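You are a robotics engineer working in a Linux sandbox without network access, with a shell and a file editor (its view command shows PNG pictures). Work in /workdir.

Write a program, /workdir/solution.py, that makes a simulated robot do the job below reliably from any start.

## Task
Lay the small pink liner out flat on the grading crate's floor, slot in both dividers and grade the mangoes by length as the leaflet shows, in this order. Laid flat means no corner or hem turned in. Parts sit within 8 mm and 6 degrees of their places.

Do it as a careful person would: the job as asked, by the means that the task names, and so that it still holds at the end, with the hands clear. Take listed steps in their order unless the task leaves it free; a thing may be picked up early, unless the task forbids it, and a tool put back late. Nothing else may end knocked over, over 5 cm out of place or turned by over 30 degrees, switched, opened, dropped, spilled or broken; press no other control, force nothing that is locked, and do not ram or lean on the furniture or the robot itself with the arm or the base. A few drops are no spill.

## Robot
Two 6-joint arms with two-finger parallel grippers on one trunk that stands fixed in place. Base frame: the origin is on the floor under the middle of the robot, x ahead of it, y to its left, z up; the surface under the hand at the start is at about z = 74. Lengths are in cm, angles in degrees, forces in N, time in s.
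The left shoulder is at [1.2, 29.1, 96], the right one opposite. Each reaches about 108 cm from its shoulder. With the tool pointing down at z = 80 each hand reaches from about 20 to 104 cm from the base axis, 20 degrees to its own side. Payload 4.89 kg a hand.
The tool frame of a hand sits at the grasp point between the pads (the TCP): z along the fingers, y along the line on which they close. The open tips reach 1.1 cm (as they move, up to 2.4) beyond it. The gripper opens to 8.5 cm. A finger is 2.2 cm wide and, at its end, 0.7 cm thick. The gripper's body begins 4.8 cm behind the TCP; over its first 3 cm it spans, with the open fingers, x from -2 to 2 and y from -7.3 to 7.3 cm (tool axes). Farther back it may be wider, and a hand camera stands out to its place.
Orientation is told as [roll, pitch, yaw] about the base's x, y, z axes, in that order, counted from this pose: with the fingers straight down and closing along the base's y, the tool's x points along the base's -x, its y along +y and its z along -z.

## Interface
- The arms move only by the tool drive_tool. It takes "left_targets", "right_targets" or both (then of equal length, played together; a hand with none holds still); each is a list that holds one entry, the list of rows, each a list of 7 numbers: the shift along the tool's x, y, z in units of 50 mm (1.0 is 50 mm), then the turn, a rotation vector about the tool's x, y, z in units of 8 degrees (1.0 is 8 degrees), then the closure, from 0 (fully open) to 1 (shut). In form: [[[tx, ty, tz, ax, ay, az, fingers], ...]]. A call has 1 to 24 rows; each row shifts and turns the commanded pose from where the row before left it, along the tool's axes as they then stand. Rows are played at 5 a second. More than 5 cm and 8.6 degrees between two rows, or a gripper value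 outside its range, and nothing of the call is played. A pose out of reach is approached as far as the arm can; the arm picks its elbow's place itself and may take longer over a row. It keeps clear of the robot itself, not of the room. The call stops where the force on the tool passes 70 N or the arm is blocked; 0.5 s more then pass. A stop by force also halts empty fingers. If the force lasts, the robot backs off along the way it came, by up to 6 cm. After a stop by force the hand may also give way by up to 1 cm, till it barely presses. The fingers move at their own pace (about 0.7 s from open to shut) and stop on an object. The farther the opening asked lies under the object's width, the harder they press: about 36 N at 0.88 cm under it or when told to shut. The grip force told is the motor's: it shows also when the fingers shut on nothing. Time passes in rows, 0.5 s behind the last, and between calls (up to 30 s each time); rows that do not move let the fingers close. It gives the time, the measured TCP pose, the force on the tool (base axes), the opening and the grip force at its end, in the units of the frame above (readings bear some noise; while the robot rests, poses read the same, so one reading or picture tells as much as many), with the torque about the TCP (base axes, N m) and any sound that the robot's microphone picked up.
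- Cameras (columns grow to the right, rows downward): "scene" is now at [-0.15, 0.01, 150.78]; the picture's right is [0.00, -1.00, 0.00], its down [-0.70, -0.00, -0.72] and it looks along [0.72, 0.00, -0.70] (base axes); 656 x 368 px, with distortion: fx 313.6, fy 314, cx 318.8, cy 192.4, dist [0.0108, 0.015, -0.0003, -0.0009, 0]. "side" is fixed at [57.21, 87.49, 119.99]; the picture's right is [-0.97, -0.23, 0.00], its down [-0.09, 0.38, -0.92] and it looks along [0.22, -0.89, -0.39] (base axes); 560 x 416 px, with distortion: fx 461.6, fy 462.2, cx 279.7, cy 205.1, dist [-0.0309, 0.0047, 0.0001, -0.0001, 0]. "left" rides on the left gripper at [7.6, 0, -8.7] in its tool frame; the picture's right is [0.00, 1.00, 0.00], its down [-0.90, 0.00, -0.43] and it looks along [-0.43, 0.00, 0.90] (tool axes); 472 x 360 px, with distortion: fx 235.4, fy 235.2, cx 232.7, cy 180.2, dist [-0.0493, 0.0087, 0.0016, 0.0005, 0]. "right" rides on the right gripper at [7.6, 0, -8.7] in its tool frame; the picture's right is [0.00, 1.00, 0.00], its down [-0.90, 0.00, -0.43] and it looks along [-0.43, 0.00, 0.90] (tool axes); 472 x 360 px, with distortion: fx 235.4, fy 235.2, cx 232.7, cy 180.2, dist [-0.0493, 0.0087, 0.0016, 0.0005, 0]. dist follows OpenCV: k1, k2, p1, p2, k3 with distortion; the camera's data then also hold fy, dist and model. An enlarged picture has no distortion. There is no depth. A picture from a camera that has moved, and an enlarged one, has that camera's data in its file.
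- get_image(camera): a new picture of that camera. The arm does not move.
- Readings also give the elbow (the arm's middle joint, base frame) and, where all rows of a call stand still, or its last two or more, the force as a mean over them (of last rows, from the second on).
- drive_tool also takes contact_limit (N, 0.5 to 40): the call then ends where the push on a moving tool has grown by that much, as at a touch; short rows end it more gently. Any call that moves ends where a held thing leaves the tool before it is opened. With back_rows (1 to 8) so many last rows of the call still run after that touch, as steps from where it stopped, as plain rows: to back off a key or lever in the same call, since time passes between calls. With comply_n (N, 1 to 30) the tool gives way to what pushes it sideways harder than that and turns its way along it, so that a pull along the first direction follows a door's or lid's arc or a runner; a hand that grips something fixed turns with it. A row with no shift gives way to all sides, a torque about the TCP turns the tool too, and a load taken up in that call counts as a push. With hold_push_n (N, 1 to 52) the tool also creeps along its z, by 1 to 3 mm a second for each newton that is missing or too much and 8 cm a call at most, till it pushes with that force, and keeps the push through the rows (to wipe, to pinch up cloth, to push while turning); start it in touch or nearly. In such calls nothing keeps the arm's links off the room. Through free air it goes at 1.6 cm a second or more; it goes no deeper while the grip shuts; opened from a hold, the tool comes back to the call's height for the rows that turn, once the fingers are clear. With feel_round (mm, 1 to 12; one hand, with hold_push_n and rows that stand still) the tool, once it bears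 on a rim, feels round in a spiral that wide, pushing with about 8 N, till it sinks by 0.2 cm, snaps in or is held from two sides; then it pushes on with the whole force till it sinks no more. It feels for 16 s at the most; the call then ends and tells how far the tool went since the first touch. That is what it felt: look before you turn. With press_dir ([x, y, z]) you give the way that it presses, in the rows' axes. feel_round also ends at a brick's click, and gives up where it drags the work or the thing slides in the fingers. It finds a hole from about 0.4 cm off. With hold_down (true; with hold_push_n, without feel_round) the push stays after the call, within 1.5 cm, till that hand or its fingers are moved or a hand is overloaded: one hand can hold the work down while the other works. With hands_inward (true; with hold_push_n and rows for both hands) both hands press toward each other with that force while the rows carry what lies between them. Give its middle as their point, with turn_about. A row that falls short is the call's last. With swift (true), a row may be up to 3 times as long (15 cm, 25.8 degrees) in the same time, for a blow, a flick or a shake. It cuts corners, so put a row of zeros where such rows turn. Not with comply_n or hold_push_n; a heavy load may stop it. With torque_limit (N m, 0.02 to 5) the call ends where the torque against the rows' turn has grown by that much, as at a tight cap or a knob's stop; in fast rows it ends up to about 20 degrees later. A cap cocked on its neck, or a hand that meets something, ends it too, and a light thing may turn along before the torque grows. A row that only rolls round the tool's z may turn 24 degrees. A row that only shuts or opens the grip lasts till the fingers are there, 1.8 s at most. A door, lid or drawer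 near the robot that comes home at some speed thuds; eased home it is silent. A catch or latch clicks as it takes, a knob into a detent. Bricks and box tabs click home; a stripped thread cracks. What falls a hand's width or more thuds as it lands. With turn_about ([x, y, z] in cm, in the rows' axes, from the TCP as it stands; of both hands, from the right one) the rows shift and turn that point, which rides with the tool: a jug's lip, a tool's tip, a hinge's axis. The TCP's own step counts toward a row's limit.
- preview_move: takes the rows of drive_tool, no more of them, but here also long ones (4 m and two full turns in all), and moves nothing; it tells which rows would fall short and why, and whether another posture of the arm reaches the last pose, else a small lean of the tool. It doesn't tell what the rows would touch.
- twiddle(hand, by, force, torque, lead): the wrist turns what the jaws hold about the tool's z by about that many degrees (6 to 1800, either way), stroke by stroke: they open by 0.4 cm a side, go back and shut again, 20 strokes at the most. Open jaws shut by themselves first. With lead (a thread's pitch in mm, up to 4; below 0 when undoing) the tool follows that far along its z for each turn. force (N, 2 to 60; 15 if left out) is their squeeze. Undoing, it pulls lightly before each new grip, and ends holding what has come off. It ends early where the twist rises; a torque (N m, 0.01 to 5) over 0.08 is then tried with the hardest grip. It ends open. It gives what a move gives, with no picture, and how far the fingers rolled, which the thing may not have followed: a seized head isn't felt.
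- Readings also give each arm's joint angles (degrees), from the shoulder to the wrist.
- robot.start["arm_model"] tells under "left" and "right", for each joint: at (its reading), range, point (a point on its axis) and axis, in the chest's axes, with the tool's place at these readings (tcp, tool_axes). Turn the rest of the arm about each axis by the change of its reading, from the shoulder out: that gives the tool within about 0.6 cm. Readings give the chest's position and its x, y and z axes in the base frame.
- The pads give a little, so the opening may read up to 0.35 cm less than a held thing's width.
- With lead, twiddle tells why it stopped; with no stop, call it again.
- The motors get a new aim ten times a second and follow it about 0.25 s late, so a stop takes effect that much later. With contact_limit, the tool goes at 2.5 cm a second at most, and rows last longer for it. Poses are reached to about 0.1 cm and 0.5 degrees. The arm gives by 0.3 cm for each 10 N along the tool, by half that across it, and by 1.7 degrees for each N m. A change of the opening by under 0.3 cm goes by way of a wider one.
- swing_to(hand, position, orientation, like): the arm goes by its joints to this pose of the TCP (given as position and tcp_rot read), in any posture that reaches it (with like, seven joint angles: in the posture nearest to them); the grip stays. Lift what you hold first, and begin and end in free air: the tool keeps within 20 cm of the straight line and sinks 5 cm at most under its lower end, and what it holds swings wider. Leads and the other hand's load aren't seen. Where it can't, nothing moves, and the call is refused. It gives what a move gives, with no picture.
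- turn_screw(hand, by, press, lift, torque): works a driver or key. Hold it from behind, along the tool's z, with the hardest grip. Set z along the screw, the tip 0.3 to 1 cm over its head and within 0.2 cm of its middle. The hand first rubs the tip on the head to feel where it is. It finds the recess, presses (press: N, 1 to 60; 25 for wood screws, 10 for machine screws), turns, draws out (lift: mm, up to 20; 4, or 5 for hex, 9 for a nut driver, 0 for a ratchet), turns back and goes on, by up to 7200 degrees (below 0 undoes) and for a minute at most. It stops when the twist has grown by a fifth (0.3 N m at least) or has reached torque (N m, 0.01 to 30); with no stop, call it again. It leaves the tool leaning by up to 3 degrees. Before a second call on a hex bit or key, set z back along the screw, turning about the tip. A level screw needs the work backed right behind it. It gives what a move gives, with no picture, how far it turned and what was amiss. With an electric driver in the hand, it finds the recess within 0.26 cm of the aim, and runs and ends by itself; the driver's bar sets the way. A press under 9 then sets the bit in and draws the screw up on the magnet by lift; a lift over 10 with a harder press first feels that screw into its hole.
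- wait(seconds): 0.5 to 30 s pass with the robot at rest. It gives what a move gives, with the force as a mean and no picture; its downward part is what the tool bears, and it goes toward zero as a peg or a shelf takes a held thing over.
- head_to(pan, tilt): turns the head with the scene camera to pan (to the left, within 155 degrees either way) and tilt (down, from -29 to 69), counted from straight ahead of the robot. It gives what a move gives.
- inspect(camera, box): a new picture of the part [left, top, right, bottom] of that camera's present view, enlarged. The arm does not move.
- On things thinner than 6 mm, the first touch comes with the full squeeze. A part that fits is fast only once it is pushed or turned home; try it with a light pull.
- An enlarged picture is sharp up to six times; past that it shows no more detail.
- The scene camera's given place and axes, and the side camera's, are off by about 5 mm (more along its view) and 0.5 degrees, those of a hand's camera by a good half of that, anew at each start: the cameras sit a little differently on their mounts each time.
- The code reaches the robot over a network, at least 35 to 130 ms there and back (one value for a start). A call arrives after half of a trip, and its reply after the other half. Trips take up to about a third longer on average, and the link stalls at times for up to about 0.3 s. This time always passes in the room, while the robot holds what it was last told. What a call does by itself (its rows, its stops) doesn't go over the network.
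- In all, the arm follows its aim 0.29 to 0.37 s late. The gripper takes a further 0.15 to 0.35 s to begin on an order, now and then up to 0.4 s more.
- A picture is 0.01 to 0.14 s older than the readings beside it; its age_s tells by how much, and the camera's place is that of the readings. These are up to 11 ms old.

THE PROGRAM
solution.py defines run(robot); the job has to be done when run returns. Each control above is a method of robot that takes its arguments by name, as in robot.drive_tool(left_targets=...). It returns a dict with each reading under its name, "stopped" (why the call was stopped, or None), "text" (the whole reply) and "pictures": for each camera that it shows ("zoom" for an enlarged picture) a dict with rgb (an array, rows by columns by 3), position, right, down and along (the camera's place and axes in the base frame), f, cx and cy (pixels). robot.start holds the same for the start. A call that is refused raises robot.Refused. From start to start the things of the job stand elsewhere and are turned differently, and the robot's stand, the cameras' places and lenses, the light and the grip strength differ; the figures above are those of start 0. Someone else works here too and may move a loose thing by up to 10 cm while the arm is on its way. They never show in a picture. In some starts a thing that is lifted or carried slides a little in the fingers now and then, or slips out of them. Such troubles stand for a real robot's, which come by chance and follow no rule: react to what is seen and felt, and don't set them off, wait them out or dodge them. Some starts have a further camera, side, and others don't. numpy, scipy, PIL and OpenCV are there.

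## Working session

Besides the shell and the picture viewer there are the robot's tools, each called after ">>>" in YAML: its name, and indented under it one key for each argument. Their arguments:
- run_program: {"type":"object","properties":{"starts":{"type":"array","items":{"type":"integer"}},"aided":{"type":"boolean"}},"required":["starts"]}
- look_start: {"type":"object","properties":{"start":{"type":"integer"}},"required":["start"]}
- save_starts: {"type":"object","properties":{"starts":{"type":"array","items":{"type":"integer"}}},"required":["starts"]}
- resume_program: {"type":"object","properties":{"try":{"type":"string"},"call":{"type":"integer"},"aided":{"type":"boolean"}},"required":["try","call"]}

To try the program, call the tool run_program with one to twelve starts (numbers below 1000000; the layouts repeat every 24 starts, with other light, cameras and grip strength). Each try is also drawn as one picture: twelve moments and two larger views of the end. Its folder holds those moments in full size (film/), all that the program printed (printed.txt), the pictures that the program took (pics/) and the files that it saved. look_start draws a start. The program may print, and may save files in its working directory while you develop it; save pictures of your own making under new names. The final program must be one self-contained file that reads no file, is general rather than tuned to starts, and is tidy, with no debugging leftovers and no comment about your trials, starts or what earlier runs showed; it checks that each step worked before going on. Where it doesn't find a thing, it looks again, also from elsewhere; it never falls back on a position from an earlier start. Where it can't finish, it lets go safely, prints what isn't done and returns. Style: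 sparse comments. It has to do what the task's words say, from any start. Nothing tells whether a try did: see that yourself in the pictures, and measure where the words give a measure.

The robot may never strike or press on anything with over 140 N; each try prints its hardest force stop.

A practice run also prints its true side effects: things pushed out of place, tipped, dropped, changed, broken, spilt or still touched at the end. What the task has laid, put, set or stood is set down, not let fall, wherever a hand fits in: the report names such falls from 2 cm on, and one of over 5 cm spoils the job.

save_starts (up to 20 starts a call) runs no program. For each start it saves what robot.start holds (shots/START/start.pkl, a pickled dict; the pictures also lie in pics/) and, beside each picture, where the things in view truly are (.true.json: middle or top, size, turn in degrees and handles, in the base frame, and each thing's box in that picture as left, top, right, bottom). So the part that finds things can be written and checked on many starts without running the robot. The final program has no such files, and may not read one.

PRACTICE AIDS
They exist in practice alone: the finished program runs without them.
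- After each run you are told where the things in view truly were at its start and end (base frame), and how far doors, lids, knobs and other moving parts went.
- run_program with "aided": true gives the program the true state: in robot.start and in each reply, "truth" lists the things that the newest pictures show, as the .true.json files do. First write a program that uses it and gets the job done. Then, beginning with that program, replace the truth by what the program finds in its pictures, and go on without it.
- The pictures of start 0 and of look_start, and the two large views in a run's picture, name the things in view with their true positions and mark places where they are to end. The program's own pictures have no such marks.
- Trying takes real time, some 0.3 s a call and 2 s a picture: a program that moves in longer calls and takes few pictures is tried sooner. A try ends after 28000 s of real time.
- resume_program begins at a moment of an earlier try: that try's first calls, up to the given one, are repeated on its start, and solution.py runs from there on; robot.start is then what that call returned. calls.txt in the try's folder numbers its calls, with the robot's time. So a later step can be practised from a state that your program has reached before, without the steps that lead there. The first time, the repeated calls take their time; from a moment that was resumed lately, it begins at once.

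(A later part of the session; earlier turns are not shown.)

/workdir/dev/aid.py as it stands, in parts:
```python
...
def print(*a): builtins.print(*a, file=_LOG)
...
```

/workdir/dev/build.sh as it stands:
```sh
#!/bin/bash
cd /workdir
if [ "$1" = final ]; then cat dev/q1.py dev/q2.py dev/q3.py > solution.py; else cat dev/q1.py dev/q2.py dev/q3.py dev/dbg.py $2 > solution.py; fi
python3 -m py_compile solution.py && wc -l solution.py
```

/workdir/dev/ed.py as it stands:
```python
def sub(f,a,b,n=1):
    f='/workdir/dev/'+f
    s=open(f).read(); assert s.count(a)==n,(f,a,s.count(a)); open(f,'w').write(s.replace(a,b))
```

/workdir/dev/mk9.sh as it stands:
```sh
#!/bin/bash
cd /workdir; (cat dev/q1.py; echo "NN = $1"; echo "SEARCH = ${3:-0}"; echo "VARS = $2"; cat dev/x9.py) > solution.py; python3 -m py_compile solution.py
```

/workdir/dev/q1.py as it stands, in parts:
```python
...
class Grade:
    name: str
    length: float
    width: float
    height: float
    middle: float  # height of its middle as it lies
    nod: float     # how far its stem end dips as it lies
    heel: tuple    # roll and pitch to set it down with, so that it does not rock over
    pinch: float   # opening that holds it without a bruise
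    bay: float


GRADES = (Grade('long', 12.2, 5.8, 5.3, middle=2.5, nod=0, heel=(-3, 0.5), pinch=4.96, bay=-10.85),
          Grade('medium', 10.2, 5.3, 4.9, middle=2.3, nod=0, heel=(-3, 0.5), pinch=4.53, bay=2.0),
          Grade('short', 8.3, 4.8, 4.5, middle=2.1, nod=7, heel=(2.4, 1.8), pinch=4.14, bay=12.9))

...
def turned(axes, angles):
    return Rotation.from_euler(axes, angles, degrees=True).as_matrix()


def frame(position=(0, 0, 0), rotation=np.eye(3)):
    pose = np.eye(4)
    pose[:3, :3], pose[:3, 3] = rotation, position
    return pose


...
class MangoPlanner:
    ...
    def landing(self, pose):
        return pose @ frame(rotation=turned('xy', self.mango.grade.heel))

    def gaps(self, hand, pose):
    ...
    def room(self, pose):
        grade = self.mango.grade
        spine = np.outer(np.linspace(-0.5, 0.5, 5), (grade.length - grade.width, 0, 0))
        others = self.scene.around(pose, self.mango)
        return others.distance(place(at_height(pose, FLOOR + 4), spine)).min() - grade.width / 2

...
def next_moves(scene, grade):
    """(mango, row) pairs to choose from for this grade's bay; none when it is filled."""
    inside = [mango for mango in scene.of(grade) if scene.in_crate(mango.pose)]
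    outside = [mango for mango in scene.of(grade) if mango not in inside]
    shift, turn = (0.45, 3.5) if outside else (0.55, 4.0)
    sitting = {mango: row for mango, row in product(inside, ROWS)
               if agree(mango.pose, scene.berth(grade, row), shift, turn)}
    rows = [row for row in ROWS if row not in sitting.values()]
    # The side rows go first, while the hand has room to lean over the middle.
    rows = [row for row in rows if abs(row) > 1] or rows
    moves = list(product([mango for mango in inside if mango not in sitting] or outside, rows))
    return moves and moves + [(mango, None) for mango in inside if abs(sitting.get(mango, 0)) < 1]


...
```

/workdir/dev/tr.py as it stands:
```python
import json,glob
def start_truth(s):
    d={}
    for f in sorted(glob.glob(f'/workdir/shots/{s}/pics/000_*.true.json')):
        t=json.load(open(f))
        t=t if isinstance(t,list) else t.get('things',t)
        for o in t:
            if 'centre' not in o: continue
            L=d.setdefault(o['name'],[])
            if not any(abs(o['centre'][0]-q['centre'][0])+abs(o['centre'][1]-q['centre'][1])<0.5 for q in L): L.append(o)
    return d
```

>>> run_program:
  starts: [211]
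  aided: true

```text
start 211: the program ran to its end; ended at 101 s after 45 calls; force stops 0; side effects: grade long0 broken; grade long1 broken; grade long2 broken; grade medium0 broken; grade medium1 broken; grade medium2 broken; picture: runs/072_start211/film.png
truly, at the start (base frame, cm): small pink liner middle [80.0, 30.5, 74.1], its own corners [[63.9, 19.5, 74.0], [96.9, 20.6, 74.0], [96.1, 41.5, 74.0], [63.2, 40.4, 74.0]], 100% lying open; grading crate's floor top [79.0, -13.0, 74.8], turned -90.0 degrees; crate divider middle [74.5, 17.0, 79.1], turned -3.0 degrees; crate divider middle [74.3, 13.4, 79.1], turned -3.0 degrees; long netted mango middle [69.7, -40.2, 76.5], turned 2.0 degrees; long netted mango middle [94.5, -49.4, 76.5], turned 176.0 degrees; long netted mango middle [80.1, -59.7, 76.5], turned 2.0 degrees; medium netted mango middle [84.4, -38.9, 76.3], turned -174.0 degrees; medium netted mango middle [69.1, -48.4, 76.3], turned -6.0 degrees; medium netted mango middle [97.1, -58.9, 76.3], turned 22.0 degrees; short netted mango middle [102.4, -39.4, 76.1], turned -5.0 degrees; short netted mango middle [81.1, -50.6, 76.1], turned 173.0 degrees; short netted mango middle [67.3, -59.5, 76.1], turned 178.0 degrees; divider holder middle [74.4, 15.2, 75.1], turned -3.0 degrees; grading crate middle [79.0, -13.0, 79.5], turned -90.0 degrees
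truly, at the end (base frame, cm): small pink liner middle [80.0, 30.5, 74.1], its own corners [[63.9, 19.5, 74.0], [96.9, 20.6, 74.0], [96.1, 41.5, 74.0], [63.2, 40.4, 74.0]], 100% lying open; grading crate's floor top [79.0, -13.0, 74.8], turned -90.0 degrees; crate divider middle [74.5, 17.0, 79.1], turned -3.0 degrees; crate divider middle [74.3, 13.4, 79.1], turned -3.0 degrees; long netted mango middle [69.7, -40.4, 76.5], turned 8.0 degrees; long netted mango middle [94.6, -49.7, 76.5], turned 170.0 degrees; long netted mango middle [80.3, -62.4, 75.4], turned 5.0 degrees; medium netted mango middle [84.7, -41.1, 75.6], turned -173.0 degrees; medium netted mango middle [69.0, -48.4, 76.3], turned 0.0 degrees; medium netted mango middle [97.0, -58.9, 76.3], turned 29.0 degrees; short netted mango middle [102.4, -39.4, 76.1], turned -5.0 degrees; short netted mango middle [81.1, -50.6, 76.1], turned 173.0 degrees; short netted mango middle [67.3, -59.5, 76.1], turned 178.0 degrees
long {'by': -6, 'lead': -1, 'force': 8} 5.8 s 5.36 0.1 [ 0.07 -0.13 -0.3 ] -6.1 None | 
    5.36 0.0
    5.36 0.0
long {'by': 6, 'lead': -1, 'force': 8} 6.4 s 5.07 0.0 [ 0.13 -0.29  0.  ] 6.1 None | 
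    5.07 0.1
    5.07 0.1
long {'by': -6, 'force': 8} 1.8 s 3.89 42.5 [-0.11  0.03 -0.05] -0.3 the grip shut on nothing | 
    2.6 42.9
    2.68 10.4
medium {'by': -6, 'lead': -4, 'force': 5} 6.2 s 5.15 0.2 [-0.17 -0.08 -0.17] -6.4 None | 
    5.15 0.1
    5.15 0.1
medium {'by': -6, 'lead': -0.2, 'force': 10} 5.6 s 4.13 0.1 [ 0.05  0.05 -0.18] -6.2 None | 
    4.13 0.1
    4.13 0.1
medium {'by': -6, 'lead': -1, 'force': 3} 5.9 s 5.03 0.0 [ 0.17  0.15 -0.19] -6.3 None | 
    5.03 0.2
    5.03 0.0
```

```bash
cd /workdir; cat > /tmp/vars.txt <<'E'
[(n, lambda r, W, o=o: r([(W-0.48+v, 0, 1.2*(-1)**i) for i, v in enumerate(o)])) for n, o in (('lin.1', np.linspace(0.9, 0, 10)), ('lin.04', np.linspace(0.76, 0, 20)), ('decel', [0.9, .8, .7, .6, .5, .41, .33, .26, .2, .15, .11, .08, .06, .04, .02, 0]))]
E
dev/mk9.sh 7 "$(cat /tmp/vars.txt)"
```

```text
(no output)
```

>>> run_program:
  starts: [211,204]
  aided: true

```text
start 211: the program ran to its end; ended at 309 s after 142 calls; force stops 0; side effects: grade long1 broken; grade long2 broken; grade medium0 broken; grade medium1 broken; grade medium2 broken; grade short1 broken; picture: runs/073_start211/film.png
truly, at the start (base frame, cm): small pink liner middle [80.0, 30.5, 74.1], its own corners [[63.9, 19.5, 74.0], [96.9, 20.6, 74.0], [96.1, 41.5, 74.0], [63.2, 40.4, 74.0]], 100% lying open; grading crate's floor top [79.0, -13.0, 74.8], turned -90.0 degrees; crate divider middle [74.5, 17.0, 79.1], turned -3.0 degrees; crate divider middle [74.3, 13.4, 79.1], turned -3.0 degrees; long netted mango middle [69.7, -40.2, 76.5], turned 2.0 degrees; long netted mango middle [94.5, -49.4, 76.5], turned 176.0 degrees; long netted mango middle [80.1, -59.7, 76.5], turned 2.0 degrees; medium netted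 mango middle [84.4, -38.9, 76.3], turned -174.0 degrees; medium netted mango middle [69.1, -48.4, 76.3], turned -6.0 degrees; medium netted mango middle [97.1, -58.9, 76.3], turned 22.0 degrees; short netted mango middle [102.4, -39.4, 76.1], turned -5.0 degrees; short netted mango middle [81.1, -50.6, 76.1], turned 173.0 degrees; short netted mango middle [67.3, -59.5, 76.1], turned 178.0 degrees; divider holder middle [74.4, 15.2, 75.1], turned -3.0 degrees; grading crate middle [79.0, -13.0, 79.5], turned -90.0 degrees
truly, at the end (base frame, cm): small pink liner middle [80.0, 30.5, 74.1], its own corners [[63.9, 19.5, 74.0], [96.9, 20.6, 74.0], [96.1, 41.5, 74.0], [63.2, 40.4, 74.0]], 100% lying open; grading crate's floor top [79.0, -13.0, 74.8], turned -90.0 degrees; crate divider middle [74.5, 17.0, 79.1], turned -3.0 degrees; crate divider middle [74.3, 13.4, 79.1], turned -3.0 degrees; long netted mango middle [69.5, -40.2, 76.5], turned 3.0 degrees; long netted mango middle [94.7, -49.5, 76.5], turned 176.0 degrees; long netted mango middle [80.1, -59.8, 76.5], turned 2.0 degrees; medium netted mango middle [84.6, -38.9, 76.3], turned -173.0 degrees; medium netted mango middle [69.0, -48.5, 76.3], turned -6.0 degrees; medium netted mango middle [97.0, -59.1, 76.3], turned 22.0 degrees; short netted mango middle [102.6, -39.5, 76.1], turned -5.0 degrees; short netted mango middle [81.1, -50.6, 76.1], turned 173.0 degrees; short netted mango middle [67.5, -59.4, 76.1], turned 177.0 degrees
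SHUT 35.1 33.9
long lin.1 [2.7]5.42/10 [2.7]5.38/11 [3.3]5.38/10 [3.4]5.38/12 [2.6]5.42/10 [2.7]5.37/12 [3.7]5.39/10
long lin.04 [5.4]5.34/8 [4.7]5.38/8 [4.9!]5.26/1 [5.5]5.18/1 [5.3]5.24/1 [5.4]5.22/2 [5.6]5.20/1
long decel [3.9]5.35/7 [3.9]5.26/0>5.26/1
medium lin.04 [5.3]5.07/10 [4.7]4.89/2 [6.3!]4.86/0 [5.4]4.83/0>4.83/0
medium decel [4.5]4.31/22>4.80/0
medium lin.1 [3.5]5.08/0>4.79/1 [3.5]4.80/0 [2.6]4.81/1 [3.3]4.80/1>4.83/1
short decel [3.8]4.63/10 [4.5]4.63/10 [4.6]4.63/10 [4.5]4.61/10 [3.8]4.64/10 [4.5]4.61/12 [4.5]4.57/10
short lin.1 [3.3]4.60/9 [2.8]3.98/21>4.39/0
short lin.04 [4.7]4.54/2 [5.3!]4.81/3>4.41/0

start 204: the program ran to its end; ended at 343 s after 164 calls; force stops 0; side effects: grade long1 broken; grade long2 broken; grade medium0 broken; grade medium2 broken; grade short0 broken; grade short2 broken; picture: runs/073_start204/film.png
truly, at the start (base frame, cm): small pink liner middle [80.0, 35.5, 74.1], its own corners [[63.9, 24.5, 74.0], [96.8, 25.7, 74.0], [96.1, 46.5, 74.0], [63.1, 45.4, 74.0]], 100% lying open; grading crate's floor top [79.0, -8.0, 74.8], turned -90.0 degrees; crate divider middle [88.7, 21.0, 79.1], turned -12.0 degrees; crate divider middle [88.0, 17.5, 79.1], turned -12.0 degrees; long netted mango middle [70.7, -33.4, 76.5], turned 6.0 degrees; long netted mango middle [93.3, -44.1, 76.5], turned 177.0 degrees; long netted mango middle [80.7, -53.8, 76.5], turned -19.0 degrees; medium netted mango middle [84.3, -35.1, 76.3], turned -178.0 degrees; medium netted mango middle [68.2, -44.1, 76.3], turned 2.0 degrees; medium netted mango middle [98.0, -53.1, 76.3], turned 12.0 degrees; short netted mango middle [97.0, -33.3, 76.1], turned 1.0 degrees; short netted mango middle [80.4, -43.9, 76.1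], turned 174.0 degrees; short netted mango middle [68.1, -57.4, 76.1], turned -180.0 degrees; grading crate middle [79.0, -8.0, 79.5], turned -90.0 degrees
truly, at the end (base frame, cm): small pink liner middle [80.0, 35.5, 74.1], its own corners [[63.9, 24.5, 74.0], [96.8, 25.7, 74.0], [96.1, 46.5, 74.0], [63.1, 45.4, 74.0]], 100% lying open; grading crate's floor top [79.0, -8.0, 74.8], turned -90.0 degrees; crate divider middle [88.7, 21.0, 79.1], turned -12.0 degrees; crate divider middle [88.0, 17.5, 79.1], turned -12.0 degrees; long netted mango middle [70.8, -33.1, 76.5], turned 7.0 degrees; long netted mango middle [93.4, -43.9, 76.5], turned 177.0 degrees; long netted mango middle [80.7, -53.8, 76.5], turned -19.0 degrees; medium netted mango middle [84.3, -35.2, 76.3], turned -178.0 degrees; medium netted mango middle [68.3, -44.2, 76.3], turned 2.0 degrees; medium netted mango middle [97.9, -53.1, 76.3], turned 13.0 degrees; short netted mango middle [97.2, -33.4, 76.1], turned 1.0 degrees; short netted mango middle [80.6, -43.8, 76.1], turned 174.0 degrees; short netted mango middle [68.2, -57.4, 76.1], turned 178.0 degrees
SHUT 31.4 27.6
long lin.1 [3.2]5.41/12 [3.2]5.45/12 [2.6]5.44/12 [3.2]5.42/12 [3.2]5.39/12 [2.6]5.42/11 [3.2]5.38/12
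long lin.04 [5.2]5.35/8 [5.3]5.25/3 [5.3]6.66/0>5.22/1 [5.2]5.25/0>5.25/0
long decel [3.8]5.39/7 [3.3!]5.13/3>5.26/1 [4.7]6.77/0>5.22/0
medium lin.04 [5.5]5.17/0>4.82/0
medium decel [3.8]4.95/8 [4.4]4.91/9 [4.5]4.91/8 [4.5]4.89/9 [4.4]4.93/9 [4.5]4.91/8 [3.9]4.95/6
medium lin.1 [2.7]4.91/8 [3.2]4.92/8 [3.7!]4.90/0>4.80/0
short decel [3.8]4.60/9 [3.8]4.61/7 [3.8]4.46/1 [4.7!]4.44/0>4.44/0
short lin.1 [3.2]4.60/10 [2.6]4.61/12 [3.2]4.61/9 [3.5]4.61/10 [3.2]4.60/9 [2.6]4.60/11 [2.6]4.60/11
short lin.04 [4.7]4.55/6 [5.2]4.49/5 [5.8!]4.42/2 [5.3]4.40/1 [5.2]4.40/1 [5.2]4.46/0 [5.2]4.53/0>4.38/2
```

```bash
cd /workdir; cat > /tmp/vars.txt <<'E'
[(n, lambda r, W, o=o: r([(W-v, 0, 1.2*(-1)**i) for i, v in enumerate(o)])) for n, o in (('A', np.linspace(-0.38, 0.72, 12)), ('B', np.r_[np.linspace(-0.35, 0.55, 10), 0.62, 0.68, 0.73, 0.77, 0.8, 0.82]), ('C', np.linspace(-0.38, 0.92, 14)))]
E
dev/mk9.sh 12 "$(cat /tmp/vars.txt)"
```

```text
(no output)
```

>>> run_program:
  starts: [211,142,204]
  aided: true

```text
start 211: the program ran to its end; ended at 745 s after 358 calls; force stops 0; side effects: grade long2 broken; grade medium0 broken; grade short0 broken; picture: runs/074_start211/film.png
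truly, at the start (base frame, cm): small pink liner middle [80.0, 30.5, 74.1], its own corners [[63.9, 19.5, 74.0], [96.9, 20.6, 74.0], [96.1, 41.5, 74.0], [63.2, 40.4, 74.0]], 100% lying open; grading crate's floor top [79.0, -13.0, 74.8], turned -90.0 degrees; crate divider middle [74.5, 17.0, 79.1], turned -3.0 degrees; crate divider middle [74.3, 13.4, 79.1], turned -3.0 degrees; long netted mango middle [69.7, -40.2, 76.5], turned 2.0 degrees; long netted mango middle [94.5, -49.4, 76.5], turned 176.0 degrees; long netted mango middle [80.1, -59.7, 76.5], turned 2.0 degrees; medium netted mango middle [84.4, -38.9, 76.3], turned -174.0 degrees; medium netted mango middle [69.1, -48.4, 76.3], turned -6.0 degrees; medium netted mango middle [97.1, -58.9, 76.3], turned 22.0 degrees; short netted mango middle [102.4, -39.4, 76.1], turned -5.0 degrees; short netted mango middle [81.1, -50.6, 76.1], turned 173.0 degrees; short netted mango middle [67.3, -59.5, 76.1], turned 178.0 degrees; divider holder middle [74.4, 15.2, 75.1], turned -3.0 degrees; grading crate middle [79.0, -13.0, 79.5], turned -90.0 degrees
truly, at the end (base frame, cm): small pink liner middle [80.0, 30.5, 74.1], its own corners [[63.9, 19.5, 74.0], [96.9, 20.6, 74.0], [96.1, 41.5, 74.0], [63.2, 40.4, 74.0]], 100% lying open; grading crate's floor top [79.0, -13.0, 74.8], turned -90.0 degrees; crate divider middle [74.5, 17.0, 79.1], turned -3.0 degrees; crate divider middle [74.3, 13.4, 79.1], turned -3.0 degrees; long netted mango middle [69.6, -40.2, 76.5], turned 3.0 degrees; long netted mango middle [94.9, -49.4, 76.5], turned 176.0 degrees; long netted mango middle [80.1, -59.7, 76.5], turned 2.0 degrees; medium netted mango middle [84.9, -38.8, 76.3], turned -174.0 degrees; medium netted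 mango middle [69.0, -48.4, 76.3], turned -6.0 degrees; medium netted mango middle [96.6, -59.2, 76.3], turned 22.0 degrees; short netted mango middle [102.8, -39.5, 76.1], turned -2.0 degrees; short netted mango middle [81.8, -50.6, 76.1], turned 174.0 degrees; short netted mango middle [67.5, -59.5, 76.1], turned 178.0 degrees
SHUT 35.1 33.9
long A [3.7]5.18/13 [3.0]5.18/13 [3.0]5.19/14 [3.7]5.18/14 [3.7]5.21/13 [3.0]5.21/14 [3.0]5.19/14 [3.1]5.19/14 [3.7]5.20/15 [3.7]5.20/12 [3.8]5.18/12 [3.7]5.14/12
long B [3.9]5.07/16 [4.6]5.10/15 [3.9]5.09/14 [4.5]5.16/14 [4.6]5.10/15 [4.5]5.09/13 [3.9]5.11/13 [3.9]5.07/15 [4.2]5.12/14 [3.9]5.11/14 [4.5]5.08/15 [3.8]5.10/14
long C [3.4]4.99/16 [4.1]5.00/13 [3.5]4.97/14 [4.2]4.95/14 [3.5]4.99/14 [4.1]4.95/15 [4.3]4.99/14 [4.1]4.97/14 [4.1]4.95/14 [4.1]4.94/13 [3.4]4.94/13 [4.2]4.98/11
medium B [4.5]4.67/14 [3.9]4.68/15 [3.9]4.68/15 [4.5]4.72/13 [4.5]4.69/12 [3.9]4.71/15 [3.9]4.73/12 [3.9]4.74/12 [4.5]4.71/14 [3.9]4.70/15 [4.5]4.74/13 [3.9]4.73/14
medium C [3.5]4.59/17 [3.6]4.60/16 [3.5]4.58/15 [4.1]4.58/14 [3.4]4.62/15 [3.4]4.61/15 [3.5]4.61/14 [3.5]4.58/14 [3.5]4.59/16 [3.5]4.61/15 [3.5]4.58/14 [4.1]4.57/14
medium A [3.3]4.73/16 [3.1]4.80/15 [3.7]4.79/16 [3.7]4.80/13 [3.8]4.75/14 [3.7]4.82/14 [3.1]4.76/14 [3.8]4.77/16 [3.7]4.75/16 [3.7]4.82/14 [3.7]4.77/16 [3.7]4.77/13
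short C [4.1]4.28/16 [3.5]4.24/18 [3.5]4.22/17 [4.1]4.23/14 [4.1]4.25/15 [4.1]4.24/14 [4.1]4.27/14 [4.1]4.22/14 [3.5]4.20/15 [4.2]4.20/14 [3.5]4.18/14 [3.5]4.19/14
short A [3.8]4.43/12 [3.8]4.41/11 [3.1]4.38/13 [3.8]4.39/11 [3.1]4.33/12 [3.1]4.39/10 [3.7]4.35/11 [3.7]4.36/9 [3.1]4.37/11 [3.1]4.36/10 [3.7]4.36/10 [3.0]4.37/10
short B [3.9]4.33/16 [4.5]4.31/14 [4.5]4.36/13 [3.9]4.31/13 [4.5]4.33/14 [3.9]4.34/15 [3.9]4.33/15 [3.9]4.30/13 [3.9]4.32/14 [3.9]4.33/12 [4.6]4.32/12 [3.9]4.32/11

start 142: the program ran to its end; ended at 762 s after 361 calls; force stops 0; side effects: grade medium0 broken; grade short0 broken; picture: runs/074_start142/film.png
truly, at the start (base frame, cm): small pink liner middle [80.0, 35.5, 74.1], its own corners [[63.9, 24.5, 74.0], [96.8, 25.7, 74.0], [96.1, 46.5, 74.0], [63.1, 45.4, 74.0]], 100% lying open; grading crate's floor top [79.0, -8.0, 74.8], turned -90.0 degrees; crate divider middle [79.4, 20.0, 79.1], turned -7.0 degrees; crate divider middle [78.9, 16.4, 79.1], turned -7.0 degrees; long netted mango middle [69.3, -33.8, 76.5], turned -4.0 degrees; long netted mango middle [93.8, -44.2, 76.5], turned 178.0 degrees; long netted mango middle [80.7, -53.6, 76.5], turned -5.0 degrees; medium netted mango middle [82.8, -33.5, 76.3], turned 177.0 degrees; medium netted mango middle [68.1, -43.3, 76.3], turned 1.0 degrees; medium netted mango middle [98.8, -53.7, 76.3], turned -23.0 degrees; short netted mango middle [98.2, -35.2, 76.1], turned 13.0 degrees; short netted mango middle [81.1, -44.2, 76.1], turned -177.0 degrees; short netted mango middle [67.9, -56.4, 76.1], turned -174.0 degrees; grading crate middle [79.0, -8.0, 79.5], turned -90.0 degrees; divider holder middle [79.1, 18.2, 75.1], turned -7.0 degrees
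truly, at the end (base frame, cm): small pink liner middle [80.0, 35.5, 74.1], its own corners [[63.9, 24.5, 74.0], [96.8, 25.7, 74.0], [96.1, 46.5, 74.0], [63.1, 45.4, 74.0]], 100% lying open; grading crate's floor top [79.0, -8.0, 74.8], turned -90.0 degrees; crate divider middle [79.4, 20.0, 79.1], turned -7.0 degrees; crate divider middle [78.9, 16.4, 79.1], turned -7.0 degrees; long netted mango middle [69.4, -33.9, 76.5], turned -4.0 degrees; long netted mango middle [94.0, -43.9, 76.5], turned 178.0 degrees; long netted mango middle [81.0, -53.8, 76.5], turned -5.0 degrees; medium netted mango middle [83.4, -33.4, 76.3], turned 178.0 degrees; medium netted mango middle [68.1, -43.3, 76.3], turned 1.0 degrees; medium netted mango middle [98.5, -53.4, 76.3], turned -21.0 degrees; short netted mango middle [98.4, -35.3, 76.1], turned 15.0 degrees; short netted mango middle [81.4, -44.2, 76.1], turned -176.0 degrees; short netted mango middle [68.0, -56.4, 76.1], turned -173.0 degrees
SHUT 31.1 30.9
long A [3.1]5.30/16 [3.7]5.23/15 [3.8]5.30/14 [3.7]5.24/14 [3.7]5.25/14 [3.8]5.22/13 [4.0]5.22/13 [3.1]5.16/11 [3.2]5.15/12 [3.1]5.14/12 [3.1]5.17/12 [3.1]5.15/11
long B [4.5]5.11/13 [3.9]5.11/13 [3.9]5.14/12 [4.5]5.13/13 [4.5]5.13/12 [3.9]5.12/13 [4.6]5.07/14 [4.5]5.07/13 [4.5]5.14/12 [4.6]5.07/12 [4.0]5.12/11 [3.9]5.08/14
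long C [4.1]4.99/14 [3.5]5.00/14 [3.5]5.00/15 [4.1]5.05/13 [4.2]5.04/13 [3.6]4.99/14 [4.1]5.02/12 [3.5]5.00/15 [3.8]5.01/16 [4.1]5.01/14 [4.1]5.03/12 [4.1]4.98/13
medium B [4.6]4.71/15 [4.0]4.76/15 [4.6]4.70/12 [4.7]4.72/12 [3.9]4.73/13 [3.9]4.80/12 [3.9]4.70/12 [4.5]4.75/13 [3.9]4.70/11 [4.5]4.72/13 [3.9]4.72/13 [3.9]4.69/13
medium C [4.2]4.65/16 [4.1]4.64/15 [3.5]4.64/16 [3.5]4.64/17 [4.1]4.62/14 [3.5]4.61/13 [4.2]4.56/12 [4.1]4.57/15 [3.5]4.60/13 [4.1]4.57/15 [3.6]4.61/13 [3.5]4.60/14
medium A [3.1]4.76/13 [3.1]4.75/12 [3.1]4.78/13 [3.1]4.78/11 [3.2]4.76/12 [3.1]4.75/12 [3.7]4.74/10 [3.8]4.71/11 [3.8]4.77/9 [3.2]4.75/9 [3.7]4.77/10 [3.8]4.73/9
short C [4.1]4.24/12 [4.3]4.18/12 [3.5]4.19/13 [4.2]4.21/12 [3.6]4.20/12 [3.6]4.16/12 [3.5]4.19/12 [3.5]4.15/11 [3.5]4.17/12 [3.5]4.18/12 [3.6]4.15/12 [3.6]4.20/11
short A [3.1]4.48/16 [3.2]4.49/16 [3.1]4.48/15 [3.2]4.48/16 [3.1]4.45/16 [4.1]4.45/11 [3.2]4.44/13 [3.1]4.40/13 [3.1]4.46/13 [3.2]4.45/11 [3.2]4.39/12 [3.2]4.40/12
short B [4.5]4.35/15 [4.5]4.36/14 [3.9]4.34/13 [3.9]4.36/13 [3.9]4.37/14 [3.9]4.35/13 [4.0]4.35/14 [4.6]4.34/14 [3.9]4.36/14 [3.9]4.34/13 [3.9]4.35/13 [4.0]4.37/13

start 204: the program ran to its end; ended at 727 s after 361 calls; force stops 0; side effects: grade long2 broken; grade medium2 broken; grade short0 broken; picture: runs/074_start204/film.png
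truly, at the start (base frame, cm): small pink liner middle [80.0, 35.5, 74.1], its own corners [[63.9, 24.5, 74.0], [96.8, 25.7, 74.0], [96.1, 46.5, 74.0], [63.1, 45.4, 74.0]], 100% lying open; grading crate's floor top [79.0, -8.0, 74.8], turned -90.0 degrees; crate divider middle [88.7, 21.0, 79.1], turned -12.0 degrees; crate divider middle [88.0, 17.5, 79.1], turned -12.0 degrees; long netted mango middle [70.7, -33.4, 76.5], turned 6.0 degrees; long netted mango middle [93.3, -44.1, 76.5], turned 177.0 degrees; long netted mango middle [80.7, -53.8, 76.5], turned -19.0 degrees; medium netted mango middle [84.3, -35.1, 76.3], turned -178.0 degrees; medium netted mango middle [68.2, -44.1, 76.3], turned 2.0 degrees; medium netted mango middle [98.0, -53.1, 76.3], turned 12.0 degrees; short netted mango middle [97.0, -33.3, 76.1], turned 1.0 degrees; short netted mango middle [80.4, -43.9, 76.1], turned 174.0 degrees; short netted mango middle [68.1, -57.4, 76.1], turned -180.0 degrees; grading crate middle [79.0, -8.0, 79.5], turned -90.0 degrees
truly, at the end (base frame, cm): small pink liner middle [80.0, 35.5, 74.1], its own corners [[63.9, 24.5, 74.0], [96.8, 25.7, 74.0], [96.1, 46.5, 74.0], [63.1, 45.4, 74.0]], 100% lying open; grading crate's floor top [79.0, -8.0, 74.8], turned -90.0 degrees; crate divider middle [88.7, 21.0, 79.1], turned -12.0 degrees; crate divider middle [88.0, 17.5, 79.1], turned -12.0 degrees; long netted mango middle [70.7, -33.2, 76.5], turned 7.0 degrees; long netted mango middle [93.6, -44.2, 76.5], turned 178.0 degrees; long netted mango middle [80.7, -53.8, 76.5], turned -18.0 degrees; medium netted mango middle [84.4, -35.3, 76.3], turned -176.0 degrees; medium netted mango middle [68.4, -44.3, 76.3], turned 2.0 degrees; medium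 netted mango middle [98.0, -53.1, 76.3], turned 12.0 degrees; short netted mango middle [96.8, -33.4, 76.1], turned 1.0 degrees; short netted mango middle [80.7, -43.8, 76.1], turned 175.0 degrees; short netted mango middle [68.1, -57.4, 76.1], turned 179.0 degrees
SHUT 31.7 31.7
long A [3.1]5.22/18 [3.1]5.27/16 [3.1]5.27/15 [3.1]5.25/17 [3.1]5.25/16 [3.7]5.23/18 [3.1]5.23/16 [3.0]5.24/16 [3.1]5.24/17 [3.0]5.24/17 [3.1]5.19/16 [3.6]5.23/15
long B [3.9]5.12/13 [3.8]5.11/12 [3.8]5.14/12 [3.8]5.12/13 [3.8]5.08/12 [3.9]5.07/12 [3.9]5.08/12 [4.5]5.09/12 [4.5]5.06/13 [3.9]5.07/13 [3.9]5.12/12 [4.5]5.06/13
long C [4.0]5.01/10 [4.1]4.93/11 [3.5]4.99/12 [4.1]4.96/10 [3.5]4.98/12 [3.5]4.97/13 [3.5]4.95/12 [3.5]4.97/12 [3.5]4.95/11 [4.1]4.95/10 [3.5]4.97/10 [4.0]4.95/9
medium B [3.9]4.77/13 [4.5]4.65/14 [4.5]4.67/13 [3.9]4.68/13 [4.5]4.70/12 [3.9]4.69/13 [3.8]4.71/12 [4.4]4.70/13 [3.8]4.72/11 [3.8]4.70/14 [4.4]4.72/12 [3.8]4.66/12
medium C [3.4]4.61/16 [4.2]4.58/13 [4.0]4.60/13 [4.0]4.60/13 [3.4]4.62/15 [3.4]4.60/14 [4.0]4.61/12 [3.4]4.58/13 [3.5]4.60/13 [4.1]4.58/13 [4.1]4.60/13 [4.4]4.62/12
medium A [3.7]4.78/10 [3.7]4.76/10 [3.6]4.77/11 [3.0]4.73/12 [3.1]4.77/10 [3.1]4.77/11 [3.1]4.75/10 [3.6]4.77/10 [3.1]4.74/12 [3.7]4.75/11 [4.3!]4.54/2 [4.0!]4.57/0>4.57/0
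short C [4.1]4.21/14 [3.5]4.22/13 [4.1]4.24/12 [4.0]4.22/14 [4.0]4.23/12 [3.4]4.26/13 [3.4]4.24/14 [4.0]4.23/13 [4.0]4.20/14 [3.4]4.23/13 [3.4]4.26/13 [4.0]4.22/12
short A [3.6]4.35/13 [3.0]4.40/12 [3.0]4.38/12 [3.0]4.41/13 [3.0]4.43/12 [3.0]4.42/13 [3.0]4.38/12 [3.0]4.38/13 [3.0]4.43/12 [3.6]4.41/12 [3.6]4.40/13 [3.0]4.39/13
short B [4.4]4.41/17 [4.4]4.41/18 [3.8]4.39/18 [4.4]4.37/17 [4.4]4.39/17 [4.4]4.40/18 [4.5]4.36/17 [3.9]4.42/14 [3.9]4.37/18 [3.9]4.36/18 [4.5]4.41/18 [4.4]4.33/17
```

```bash
cd /workdir; cat > dev/t_rg.py <<'E'
import re,glob,sys,numpy as np
E=[];R=[]
for f in sorted(glob.glob('runs/%s_*/log.txt'%sys.argv[1])):
    st=f.split('start')[1].split('/')[0]; goal=None; cur=[]
    for l in open(f):
        m=re.search(r'CARRY (\w+) \((\S+) (\S+) (\S+) (\S+)\) -> \((\S+) (\S+) (\S+) (\S+)\) (right|left) \S+ \[(.*?)\]',l)
        if m: goal=m; fresh=True
        if 'see_mangoes' in l:
            S=re.findall(r'(lon|med|sho)(~?)<(\S+) (\S+) (\S+)> e\[(\S+) (\S+) (\S+) .*?t(\d+)\]',l)
            for s in S: E.append([float(v) for v in s[5:8]])
            if S and goal and fresh:
                fresh=False
                new=[s for s in S if all(abs(float(s[3])-float(c[3]))>0.25 or abs(float(s[2])-float(c[2]))>0.25 or abs(float(s[4])-float(c[4]))>1.5 or s[0]!=c[0] for c in cur)]
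                for s in new:
                    y=float(s[3]); row=min((-7.5,7.7,0.1),key=lambda r:abs(r-y))
                    R.append((st,s[0],row,float(s[2]),y-row,float(s[4]),goal.group(11),s[5:9]))
            if S: cur=S
E=np.array(E); print('perception err mean',E.mean(0).round(2),'sd',E.std(0).round(2),'95%',np.percentile(abs(E),95,axis=0),'max',abs(E).max(0))
for r in sorted(R,key=lambda r:(r[1],r[2])):
    bad=np.hypot(r[3],r[4])>0.45 or abs(r[5])>3.5
    if bad: print(r[0],r[1],'row %4.1f dx %5.2f dy %5.2f yaw %5.1f'%r[2:6],r[6],r[7])
for g in ('lon','med','sho'):
    for row in (-7.5,0.1,7.7):
        A=np.array([r[3:6] for r in R if r[1]==g and r[2]==row and abs(r[4])<1.5]); print(g,row,len(A),A.mean(0).round(2),A.std(0).round(2))
E
python3 dev/t_rg.py 069
```

```text
perception err mean [-0.01 -0.   -0.2 ] sd [0.08 0.09 0.85] 95% [0.1 0.2 2. ] max [0.2 0.2 3. ]
219 lon row -7.5 dx  0.01 dy -0.53 yaw   0.2   0.   4. 180. ('-0.0', '-0.2', '1', '14')
219 lon row -7.5 dx  0.04 dy -0.54 yaw  -1.4   0. -24. 180. ('0.0', '-0.2', '1', '17')
220 lon row -7.5 dx  0.14 dy  2.72 yaw  -2.5  0.  4. -0. ('0.0', '-0.0', '-1', '15')
221 lon row -7.5 dx -0.12 dy  3.29 yaw  -1.1  0.  4. -0. ('-0.1', '0.0', '-0', '6')
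211 lon row  0.1 dx  0.02 dy -0.78 yaw  -0.2  0.  4. -0. ('0.1', '-0.1', '-0', '16')
211 lon row  0.1 dx -0.18 dy  0.14 yaw  -3.8   0.   4. 180. ('0.1', '-0.0', '0', '14')
215 lon row  0.1 dx -0.22 dy -0.52 yaw   3.2  0.  8. -0. ('0.0', '-0.1', '-1', '23')
215 lon row  0.1 dx -0.15 dy -0.52 yaw   1.7   0.  -8. 180. ('0.1', '-0.0', '-1', '22')
219 lon row  0.1 dx  0.49 dy -0.92 yaw  -0.3 -12.   8.  -0. ('0.0', '-0.2', '-0', '15')
136 lon row  7.7 dx  0.41 dy -0.58 yaw  -0.3 -12. -24. 180. ('0.2', '0.1', '-0', '14')
211 lon row  7.7 dx  0.37 dy -0.61 yaw  -0.3  0. 24. -0. ('0.1', '0.0', '-0', '13')
211 lon row  7.7 dx -0.36 dy -0.30 yaw   2.5   0.   4. 180. ('0.0', '0.0', '-1', '19')
219 lon row  7.7 dx -0.27 dy -3.73 yaw   1.0 -18.   0. 180. ('-0.0', '-0.2', '1', '5')
220 lon row  7.7 dx  0.32 dy -0.51 yaw  -0.7  0.  4. -0. ('0.1', '0.1', '0', '14')
221 lon row  7.7 dx  0.30 dy -0.83 yaw   0.6 -12. -24. 180. ('0.0', '0.0', '0', '14')
223 lon row  7.7 dx -0.19 dy -0.51 yaw  -1.5  0. 24. -0. ('0.0', '0.1', '-1', '13')
142 med row  0.1 dx  0.21 dy -0.77 yaw  -3.4   0.  -4. 180. ('0.0', '-0.0', '-3', '14')
204 med row  0.1 dx  0.04 dy -0.63 yaw   0.6 -6.  0. -0. ('-0.0', '-0.1', '-1', '14')
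136 med row  7.7 dx  0.23 dy -0.65 yaw  -4.0  0. 24. -0. ('0.1', '0.1', '-0', '12')
211 med row  7.7 dx  0.16 dy -0.61 yaw  -2.2  0. 24. -0. ('0.1', '0.1', '-0', '14')
215 med row  7.7 dx  0.39 dy -0.60 yaw  -0.7 -6. 24. -0. ('0.1', '-0.0', '-1', '13')
220 med row  7.7 dx -0.23 dy -3.50 yaw   0.0  0.  8. -0. ('-0.1', '0.0', '0', '6')
142 sho row -7.5 dx -0.31 dy  0.18 yaw  -4.3   0.  20. 180. ('-0.0', '-0.0', '-1', '14')
221 sho row  0.1 dx -0.11 dy  0.10 yaw  -4.0  0.  0. -0. ('-0.1', '-0.0', '-0', '15')
211 sho row  7.7 dx -0.19 dy -0.57 yaw  -0.0   0. -16. 180. ('0.0', '-0.0', '-0', '31')
211 sho row  7.7 dx -0.09 dy  0.49 yaw  -4.1   0. -16. 180. ('0.0', '0.1', '-1', '15')
220 sho row  7.7 dx -0.10 dy  0.44 yaw  -3.4   0. -16. 180. ('0.0', '0.2', '-0', '15')
lon -7.5 14 [-0.01 -0.17 -0.3 ] [0.09 0.18 1.  ]
lon 0.1 16 [-0.01 -0.34  0.27] [0.19 0.26 1.47]
lon 7.7 19 [-0.01 -0.28 -0.03] [0.24 0.23 1.03]
med -7.5 11 [-0.03 -0.03 -0.41] [0.21 0.1  1.38]
med 0.1 13 [ 0.02 -0.19 -0.75] [0.14 0.26 1.12]
med 7.7 14 [ 0.05 -0.32 -0.6 ] [0.16 0.19 1.65]
sho -7.5 12 [-0.06  0.13 -2.17] [0.19 0.08 1.21]
sho 0.1 12 [-0.06  0.03 -1.42] [0.16 0.12 1.24]
sho 7.7 14 [-0.05  0.12 -0.63] [0.12 0.26 1.38]
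```

```bash
cd /workdir/dev; python3 - <<'E'
from ed import sub
sub('q1.py', """    heel: tuple    # roll and pitch to set it down with, so that it does not rock over
""", """    heel: tuple    # roll, pitch and yaw to set it down with, so that it rocks little
    drift: float   # how far it tends to roll sideways when let go
""")
sub('q1.py', "heel=(-3, 0.5), pinch=4.96", "heel=(-3, 0.5, 0), drift=-0.22, pinch=4.96")
sub('q1.py', "heel=(-3, 0.5), pinch=4.53", "heel=(-3, 0.5, 0.5), drift=-0.18, pinch=4.53")
sub('q1.py', "heel=(2.4, 1.8), pinch=4.14", "heel=(2.4, 1.8, 1.4), drift=0.1, pinch=4.14")
sub('q1.py', """        return pose @ frame(rotation=turned('xy', self.mango.grade.heel))
""", """        grade = self.mango.grade
        return pose @ frame((0, -grade.drift, 0), turned('xyz', grade.heel))
""")
sub('q1.py', "shift, turn = (0.45, 3.5) if outside else (0.55, 4.0)", "shift, turn = (0.52, 4.0) if outside else (0.6, 4.4)")
E
cat dry.py | head -50; cat score.py | head -60
```

```text
import sys, time; sys.path.insert(0,'/workdir/dev')
from tr import start_truth
exec(open('/workdir/dev/q1.py').read())
CR={13:(80.1,-17.8,-5),16:(80.1,-4.1,-179)}
import json
for s in ([int(a) for a in sys.argv[1:]] or range(24)):
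    T=start_truth(s); t=json.load(open(f'/workdir/shots/{s}/pics/000_scene.true.json')); t=t if isinstance(t,list) else t.get('things',t)
    f=[o for o in t if o['name']=="grading crate's floor"]
    C=level(*f[0]['top'][:2],0,f[0]['yaw']) if f else level(*CR[s][:2],0,CR[s][2])
    sc=Scene(C); out=[]; t0=time.time()
    sc.mangoes=[Mango(g,level(*m['centre'][:2],TABLE+g.middle,m['yaw'])) for g in GRADES for m in T[g.name+' netted mango']]
    D=[level(*d['centre'],d['yaw']) for d in T['crate divider']]
    far,near=sorted(SLOTS,key=lambda x:-apart(sc.slot(x),level(*SHOULDER['left'])))
    sc.spare=[D[0]]; h=divider_hop(sc,'left',D[1],far); out.append('D%.1f'%h.value)
    if h.value<-1.5: out.append('(%.1f %.1f)'%(divider_hop(sc,'left',D[1],near).value,divider_hop(sc,'right',sc.slot(near),far).value))
    sc.spare=[]; sc.slotted=[far]; out.append('D%.1f'%divider_hop(sc,'left',D[0],near).value); sc.slotted=[far,near]
    mids={tuple((a.pose[:2,3]+b.pose[:2,3])/2) for a in sc.mangoes for b in sc.mangoes}
    sc.spots=[p for p in mids if reachable('right',tool((*p,CLEAR)))]
    for g in GRADES:
        out.append('|')
        for _ in range(12):
            mv=next_moves(sc,g)
            if not mv: break
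            P={m:MangoPlanner(sc,m) for m,_ in mv}
            h,m=max(((P[m].plan(r),m) for m,r in mv),key=lambda o:o[0].value)
            gap=min(P[m].gaps(h.hand,p)[(P[m].grasps==h.grasp).all((1,2))][0] for p in (m.pose,P[m].landing(h.goal)))
            out.append('%s%s%.1f/%.1f'%('' if sc.in_crate(h.goal) else 'T','L' if h.hand=='left' else '',h.value,gap))
            if not np.isfinite(h.value): out.append('FAIL %s'%m.pose[:2,3]); break
            m.pose=h.goal
    print(s,' '.join(out),'%.0fs'%(time.time()-t0))
import sys,re,glob; sys.path.insert(0,'/workdir/dev')
from vt import *
for r in sorted(glob.glob('/workdir/runs/%s_*'%sys.argv[1])):
    L=pickle.load(open(r+'/log.pkl','rb')); T=L[-1]['truth']; C=tcrate(T); log=open(r+'/log.txt').read()
    if C is None: print(r[-9:],'no truth'); continue
    out=[]
    for t in T:
        if 'mango' in t['name']:
            g=[g for g in GRADES if t['name'].startswith(g.name)][0]; x,y,_=local(C,t['centre'])
            out.append((np.hypot(x-g.bay,min(abs(y-r) for r in ROWS)),abs(wrap(t['yaw']-yaw_of(C))),t['tilt']-(16 if g.name=='short' else 6)))
    o=np.array(out); lin=[t for t in T if 'liner' in t['name']][0]; K=local(C,np.array(lin['own_corners'])); d=K[1]+K[2]-K[0]-K[3]
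    print(r.split('start')[1],'n%d'%len(o),'pos %.2f yaw %.1f tilt %d'%(o[:,0].max(),o[:,1].max(),abs(o[:,2]).max()),'| liner %.2f %.1f'%(np.hypot(*K.mean(0)[:2]),wrap(np.degrees(np.arctan2(d[1],d[0])),180)),
      '| carries',log.count('CARRY ')-log.count('CARRY FAILED'),'failed',log.count('CARRY FAILED'),'left',log.count('left the tool'),'slides',log.count('touch slide'),'div',log.count('take_divider ('),'pics',len(L),open(r+'/printed.txt').read().strip()[-60:])
```

```bash
cd /workdir/dev; for k in 0 1 2 3; do python3 dry.py $(seq $k 4 23) > /tmp/dry$k.txt & done; wait; cat /tmp/dry?.txt | sort -n | cut -c1-200; cd ..; dev/build.sh
```

```text
0 D-0.3 D-0.3 | -0.5/0.7 -0.6/0.4 -0.4/0.5 | -0.4/0.5 -0.6/0.4 -0.3/0.7 | -0.4/0.6 -0.5/0.5 T-0.7/0.6 -0.3/0.7 35s
1 D-1.5 D-0.3 | -0.4/0.4 -0.7/0.3 -0.4/0.5 | -0.4/0.5 T-0.9/0.8 -0.6/0.4 T-1.3/0.2 -0.3/0.7 | -0.4/0.6 -0.5/0.5 -0.5/0.5 57s
2 D-0.6 D-0.3 | -0.8/1.0 L-0.5/0.4 -1.1/0.5 L-0.7/0.4 T-1.1/0.5 -0.6/0.3 | -0.4/0.5 T-0.9/0.8 -0.6/0.4 -0.3/0.7 | -0.4/0.6 -0.5/0.5 T-0.7/0.6 -0.3/0.7 49s
3 D-0.5 D-0.3 | -0.4/0.4 T-0.9/0.9 -0.6/0.4 -0.6/0.3 | -0.4/0.5 T-0.9/0.7 -0.6/0.4 T-0.8/0.4 -0.3/0.7 | -0.4/0.6 -0.5/0.5 -0.4/0.5 59s
4 D-0.6 D-0.3 | -0.8/1.0 L-0.5/0.4 -1.1/0.5 L-0.7/0.4 -0.6/0.3 | -0.4/0.5 -0.9/0.6 -0.6/0.4 T-0.6/0.7 -0.3/0.7 | -0.4/0.6 -0.5/0.5 T-0.6/0.5 -0.3/0.7 47s
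5 D-0.6 D-0.3 | -0.8/1.0 L-0.5/0.4 -1.1/0.5 L-0.7/0.4 T-1.2/0.4 -0.6/0.3 | -0.4/0.5 T-0.9/0.7 -0.6/0.4 T-1.0/0.3 -0.3/0.7 | -0.4/0.6 -0.5/0.5 T-0.7/0.6 -0.3/0.7 53s
6 D-1.5 D-0.3 | -0.5/0.6 -0.6/0.4 -0.6/0.3 | -0.4/0.5 -0.6/0.4 T-0.6/0.7 -0.3/0.7 | -0.4/0.6 -0.5/0.5 T-3.3/-0.2 -0.3/0.7 32s
7 D-1.5 D-0.3 | -0.4/0.4 -0.6/0.4 T-1.0/0.4 -0.4/0.5 | -0.4/0.5 -0.9/0.9 -0.6/0.4 T-0.6/0.7 -0.3/0.7 | -0.4/0.6 -0.5/0.5 -0.5/0.4 42s
8 D-1.5 D-0.3 | -0.4/0.4 -0.6/0.4 -0.4/0.5 | -0.4/0.5 -0.8/0.2 -0.3/0.7 | -0.4/0.6 -0.5/0.5 -0.3/0.7 29s
9 D-0.6 D-0.3 | -0.8/1.0 L-0.5/0.4 -1.1/0.5 L-0.7/0.4 -0.6/0.3 | -0.4/0.5 -0.6/0.4 T-0.7/0.5 -0.3/0.7 | -0.4/0.6 -0.5/0.5 T-0.7/0.8 -0.3/0.7 44s
10 D-0.3 D-0.3 | -0.5/0.7 -0.6/0.4 T-0.8/0.7 -0.4/0.5 | -0.4/0.5 -0.6/0.4 T-0.7/0.6 -0.3/0.7 | -0.4/0.6 -0.5/0.5 T-0.7/0.8 -0.3/0.7 45s
11 D-1.5 D-0.3 | -0.5/0.6 -0.6/0.4 T-0.9/0.4 -0.4/0.5 | -0.4/0.5 T-0.9/0.7 -0.6/0.4 T-0.7/0.6 -0.3/0.7 | -0.4/0.6 -0.5/0.5 T-0.7/0.6 -0.3/0.7 43s
12 D-0.5 D-0.3 | -0.4/0.4 -0.6/0.4 T-0.9/0.5 -0.4/0.5 | -0.4/0.5 -0.6/0.4 -0.3/0.6 | -0.4/0.6 -0.5/0.5 -0.3/0.6 23s
13 D-inf (-0.6 -0.3) D-0.4 | -0.4/0.4 -0.6/0.4 -0.4/0.5 | -0.4/0.5 -0.8/0.9 -0.5/0.4 -0.4/0.5 | -0.5/0.5 -0.6/0.4 -0.6/0.3 20s
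14 D-0.6 D-0.3 | -0.8/1.0 L-0.5/0.4 -1.1/0.5 L-0.7/0.4 -1.6/0.1 | -0.4/0.5 T-1.0/0.6 -0.6/0.4 T-0.8/0.5 -0.3/0.7 | -0.4/0.6 -0.5/0.5 T-0.7/0.7 -0.3/0.7 56s
15 D-0.3 D-0.3 | -0.5/0.5 -0.6/0.4 T-1.0/0.5 -0.4/0.5 | -0.4/0.5 -0.6/0.4 T-0.7/0.5 -0.3/0.7 | -0.4/0.6 -0.5/0.5 -0.3/0.6 32s
16 D-0.5 D-0.3 | -0.5/0.6 -1.2/0.2 -0.6/0.4 | -0.4/0.5 -0.6/0.4 -0.3/0.7 | -0.4/0.6 -0.4/0.5 T-0.7/0.7 -0.3/0.7 48s
17 D-1.1 D-0.3 | -0.8/1.0 L-0.5/0.4 -1.1/0.5 L-0.7/0.4 T-1.1/0.4 -0.6/0.3 | -0.4/0.5 T-1.0/0.5 -0.6/0.4 T-0.9/0.4 -0.3/0.7 | -0.4/0.6 -0.5/0.5 T-0.7/0.6 -0.3/0.7 51s
18 D-0.3 D-0.3 | -0.5/0.7 -0.6/0.4 T-0.9/0.5 -0.4/0.5 | -0.4/0.5 -0.6/0.4 -0.3/0.6 | -0.4/0.6 -0.5/0.5 T-0.6/0.5 -0.3/0.7 41s
19 D-1.5 D-0.3 | -0.4/0.4 -0.6/0.4 -0.4/0.5 | -0.4/0.5 -0.9/0.8 -0.6/0.4 T-0.7/0.6 -0.3/0.7 | -0.4/0.6 -0.5/0.5 T-0.6/0.5 -0.3/0.7 45s
20 D-0.3 D-0.3 | -0.5/0.7 T-0.9/1.2 -0.6/0.4 -0.4/0.5 | -0.4/0.5 -0.6/0.4 -0.3/0.7 | -0.4/0.6 -0.5/0.5 -0.3/0.6 39s
21 D-0.3 D-0.3 | -0.5/0.7 -0.6/0.4 T-0.8/0.5 -0.4/0.5 | -0.4/0.5 T-0.9/0.5 -0.6/0.4 T-0.9/0.3 -0.3/0.7 | -0.4/0.6 -0.5/0.5 -0.3/0.7 30s
22 D-0.5 D-0.3 | -0.4/0.4 -0.9/1.1 -0.6/0.4 T-0.8/0.5 -0.4/0.5 | -0.4/0.5 -0.7/0.3 T-0.8/0.5 -0.3/0.7 | -0.4/0.6 -0.5/0.5 -0.3/0.6 26s
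23 D-0.4 D-0.3 | -0.5/0.7 -0.6/0.4 T-0.8/0.7 -0.4/0.5 | -0.4/0.5 -0.7/0.3 T-0.8/0.5 -0.3/0.7 | -0.4/0.6 -0.5/0.5 -0.7/0.3 29s
1366 solution.py
```

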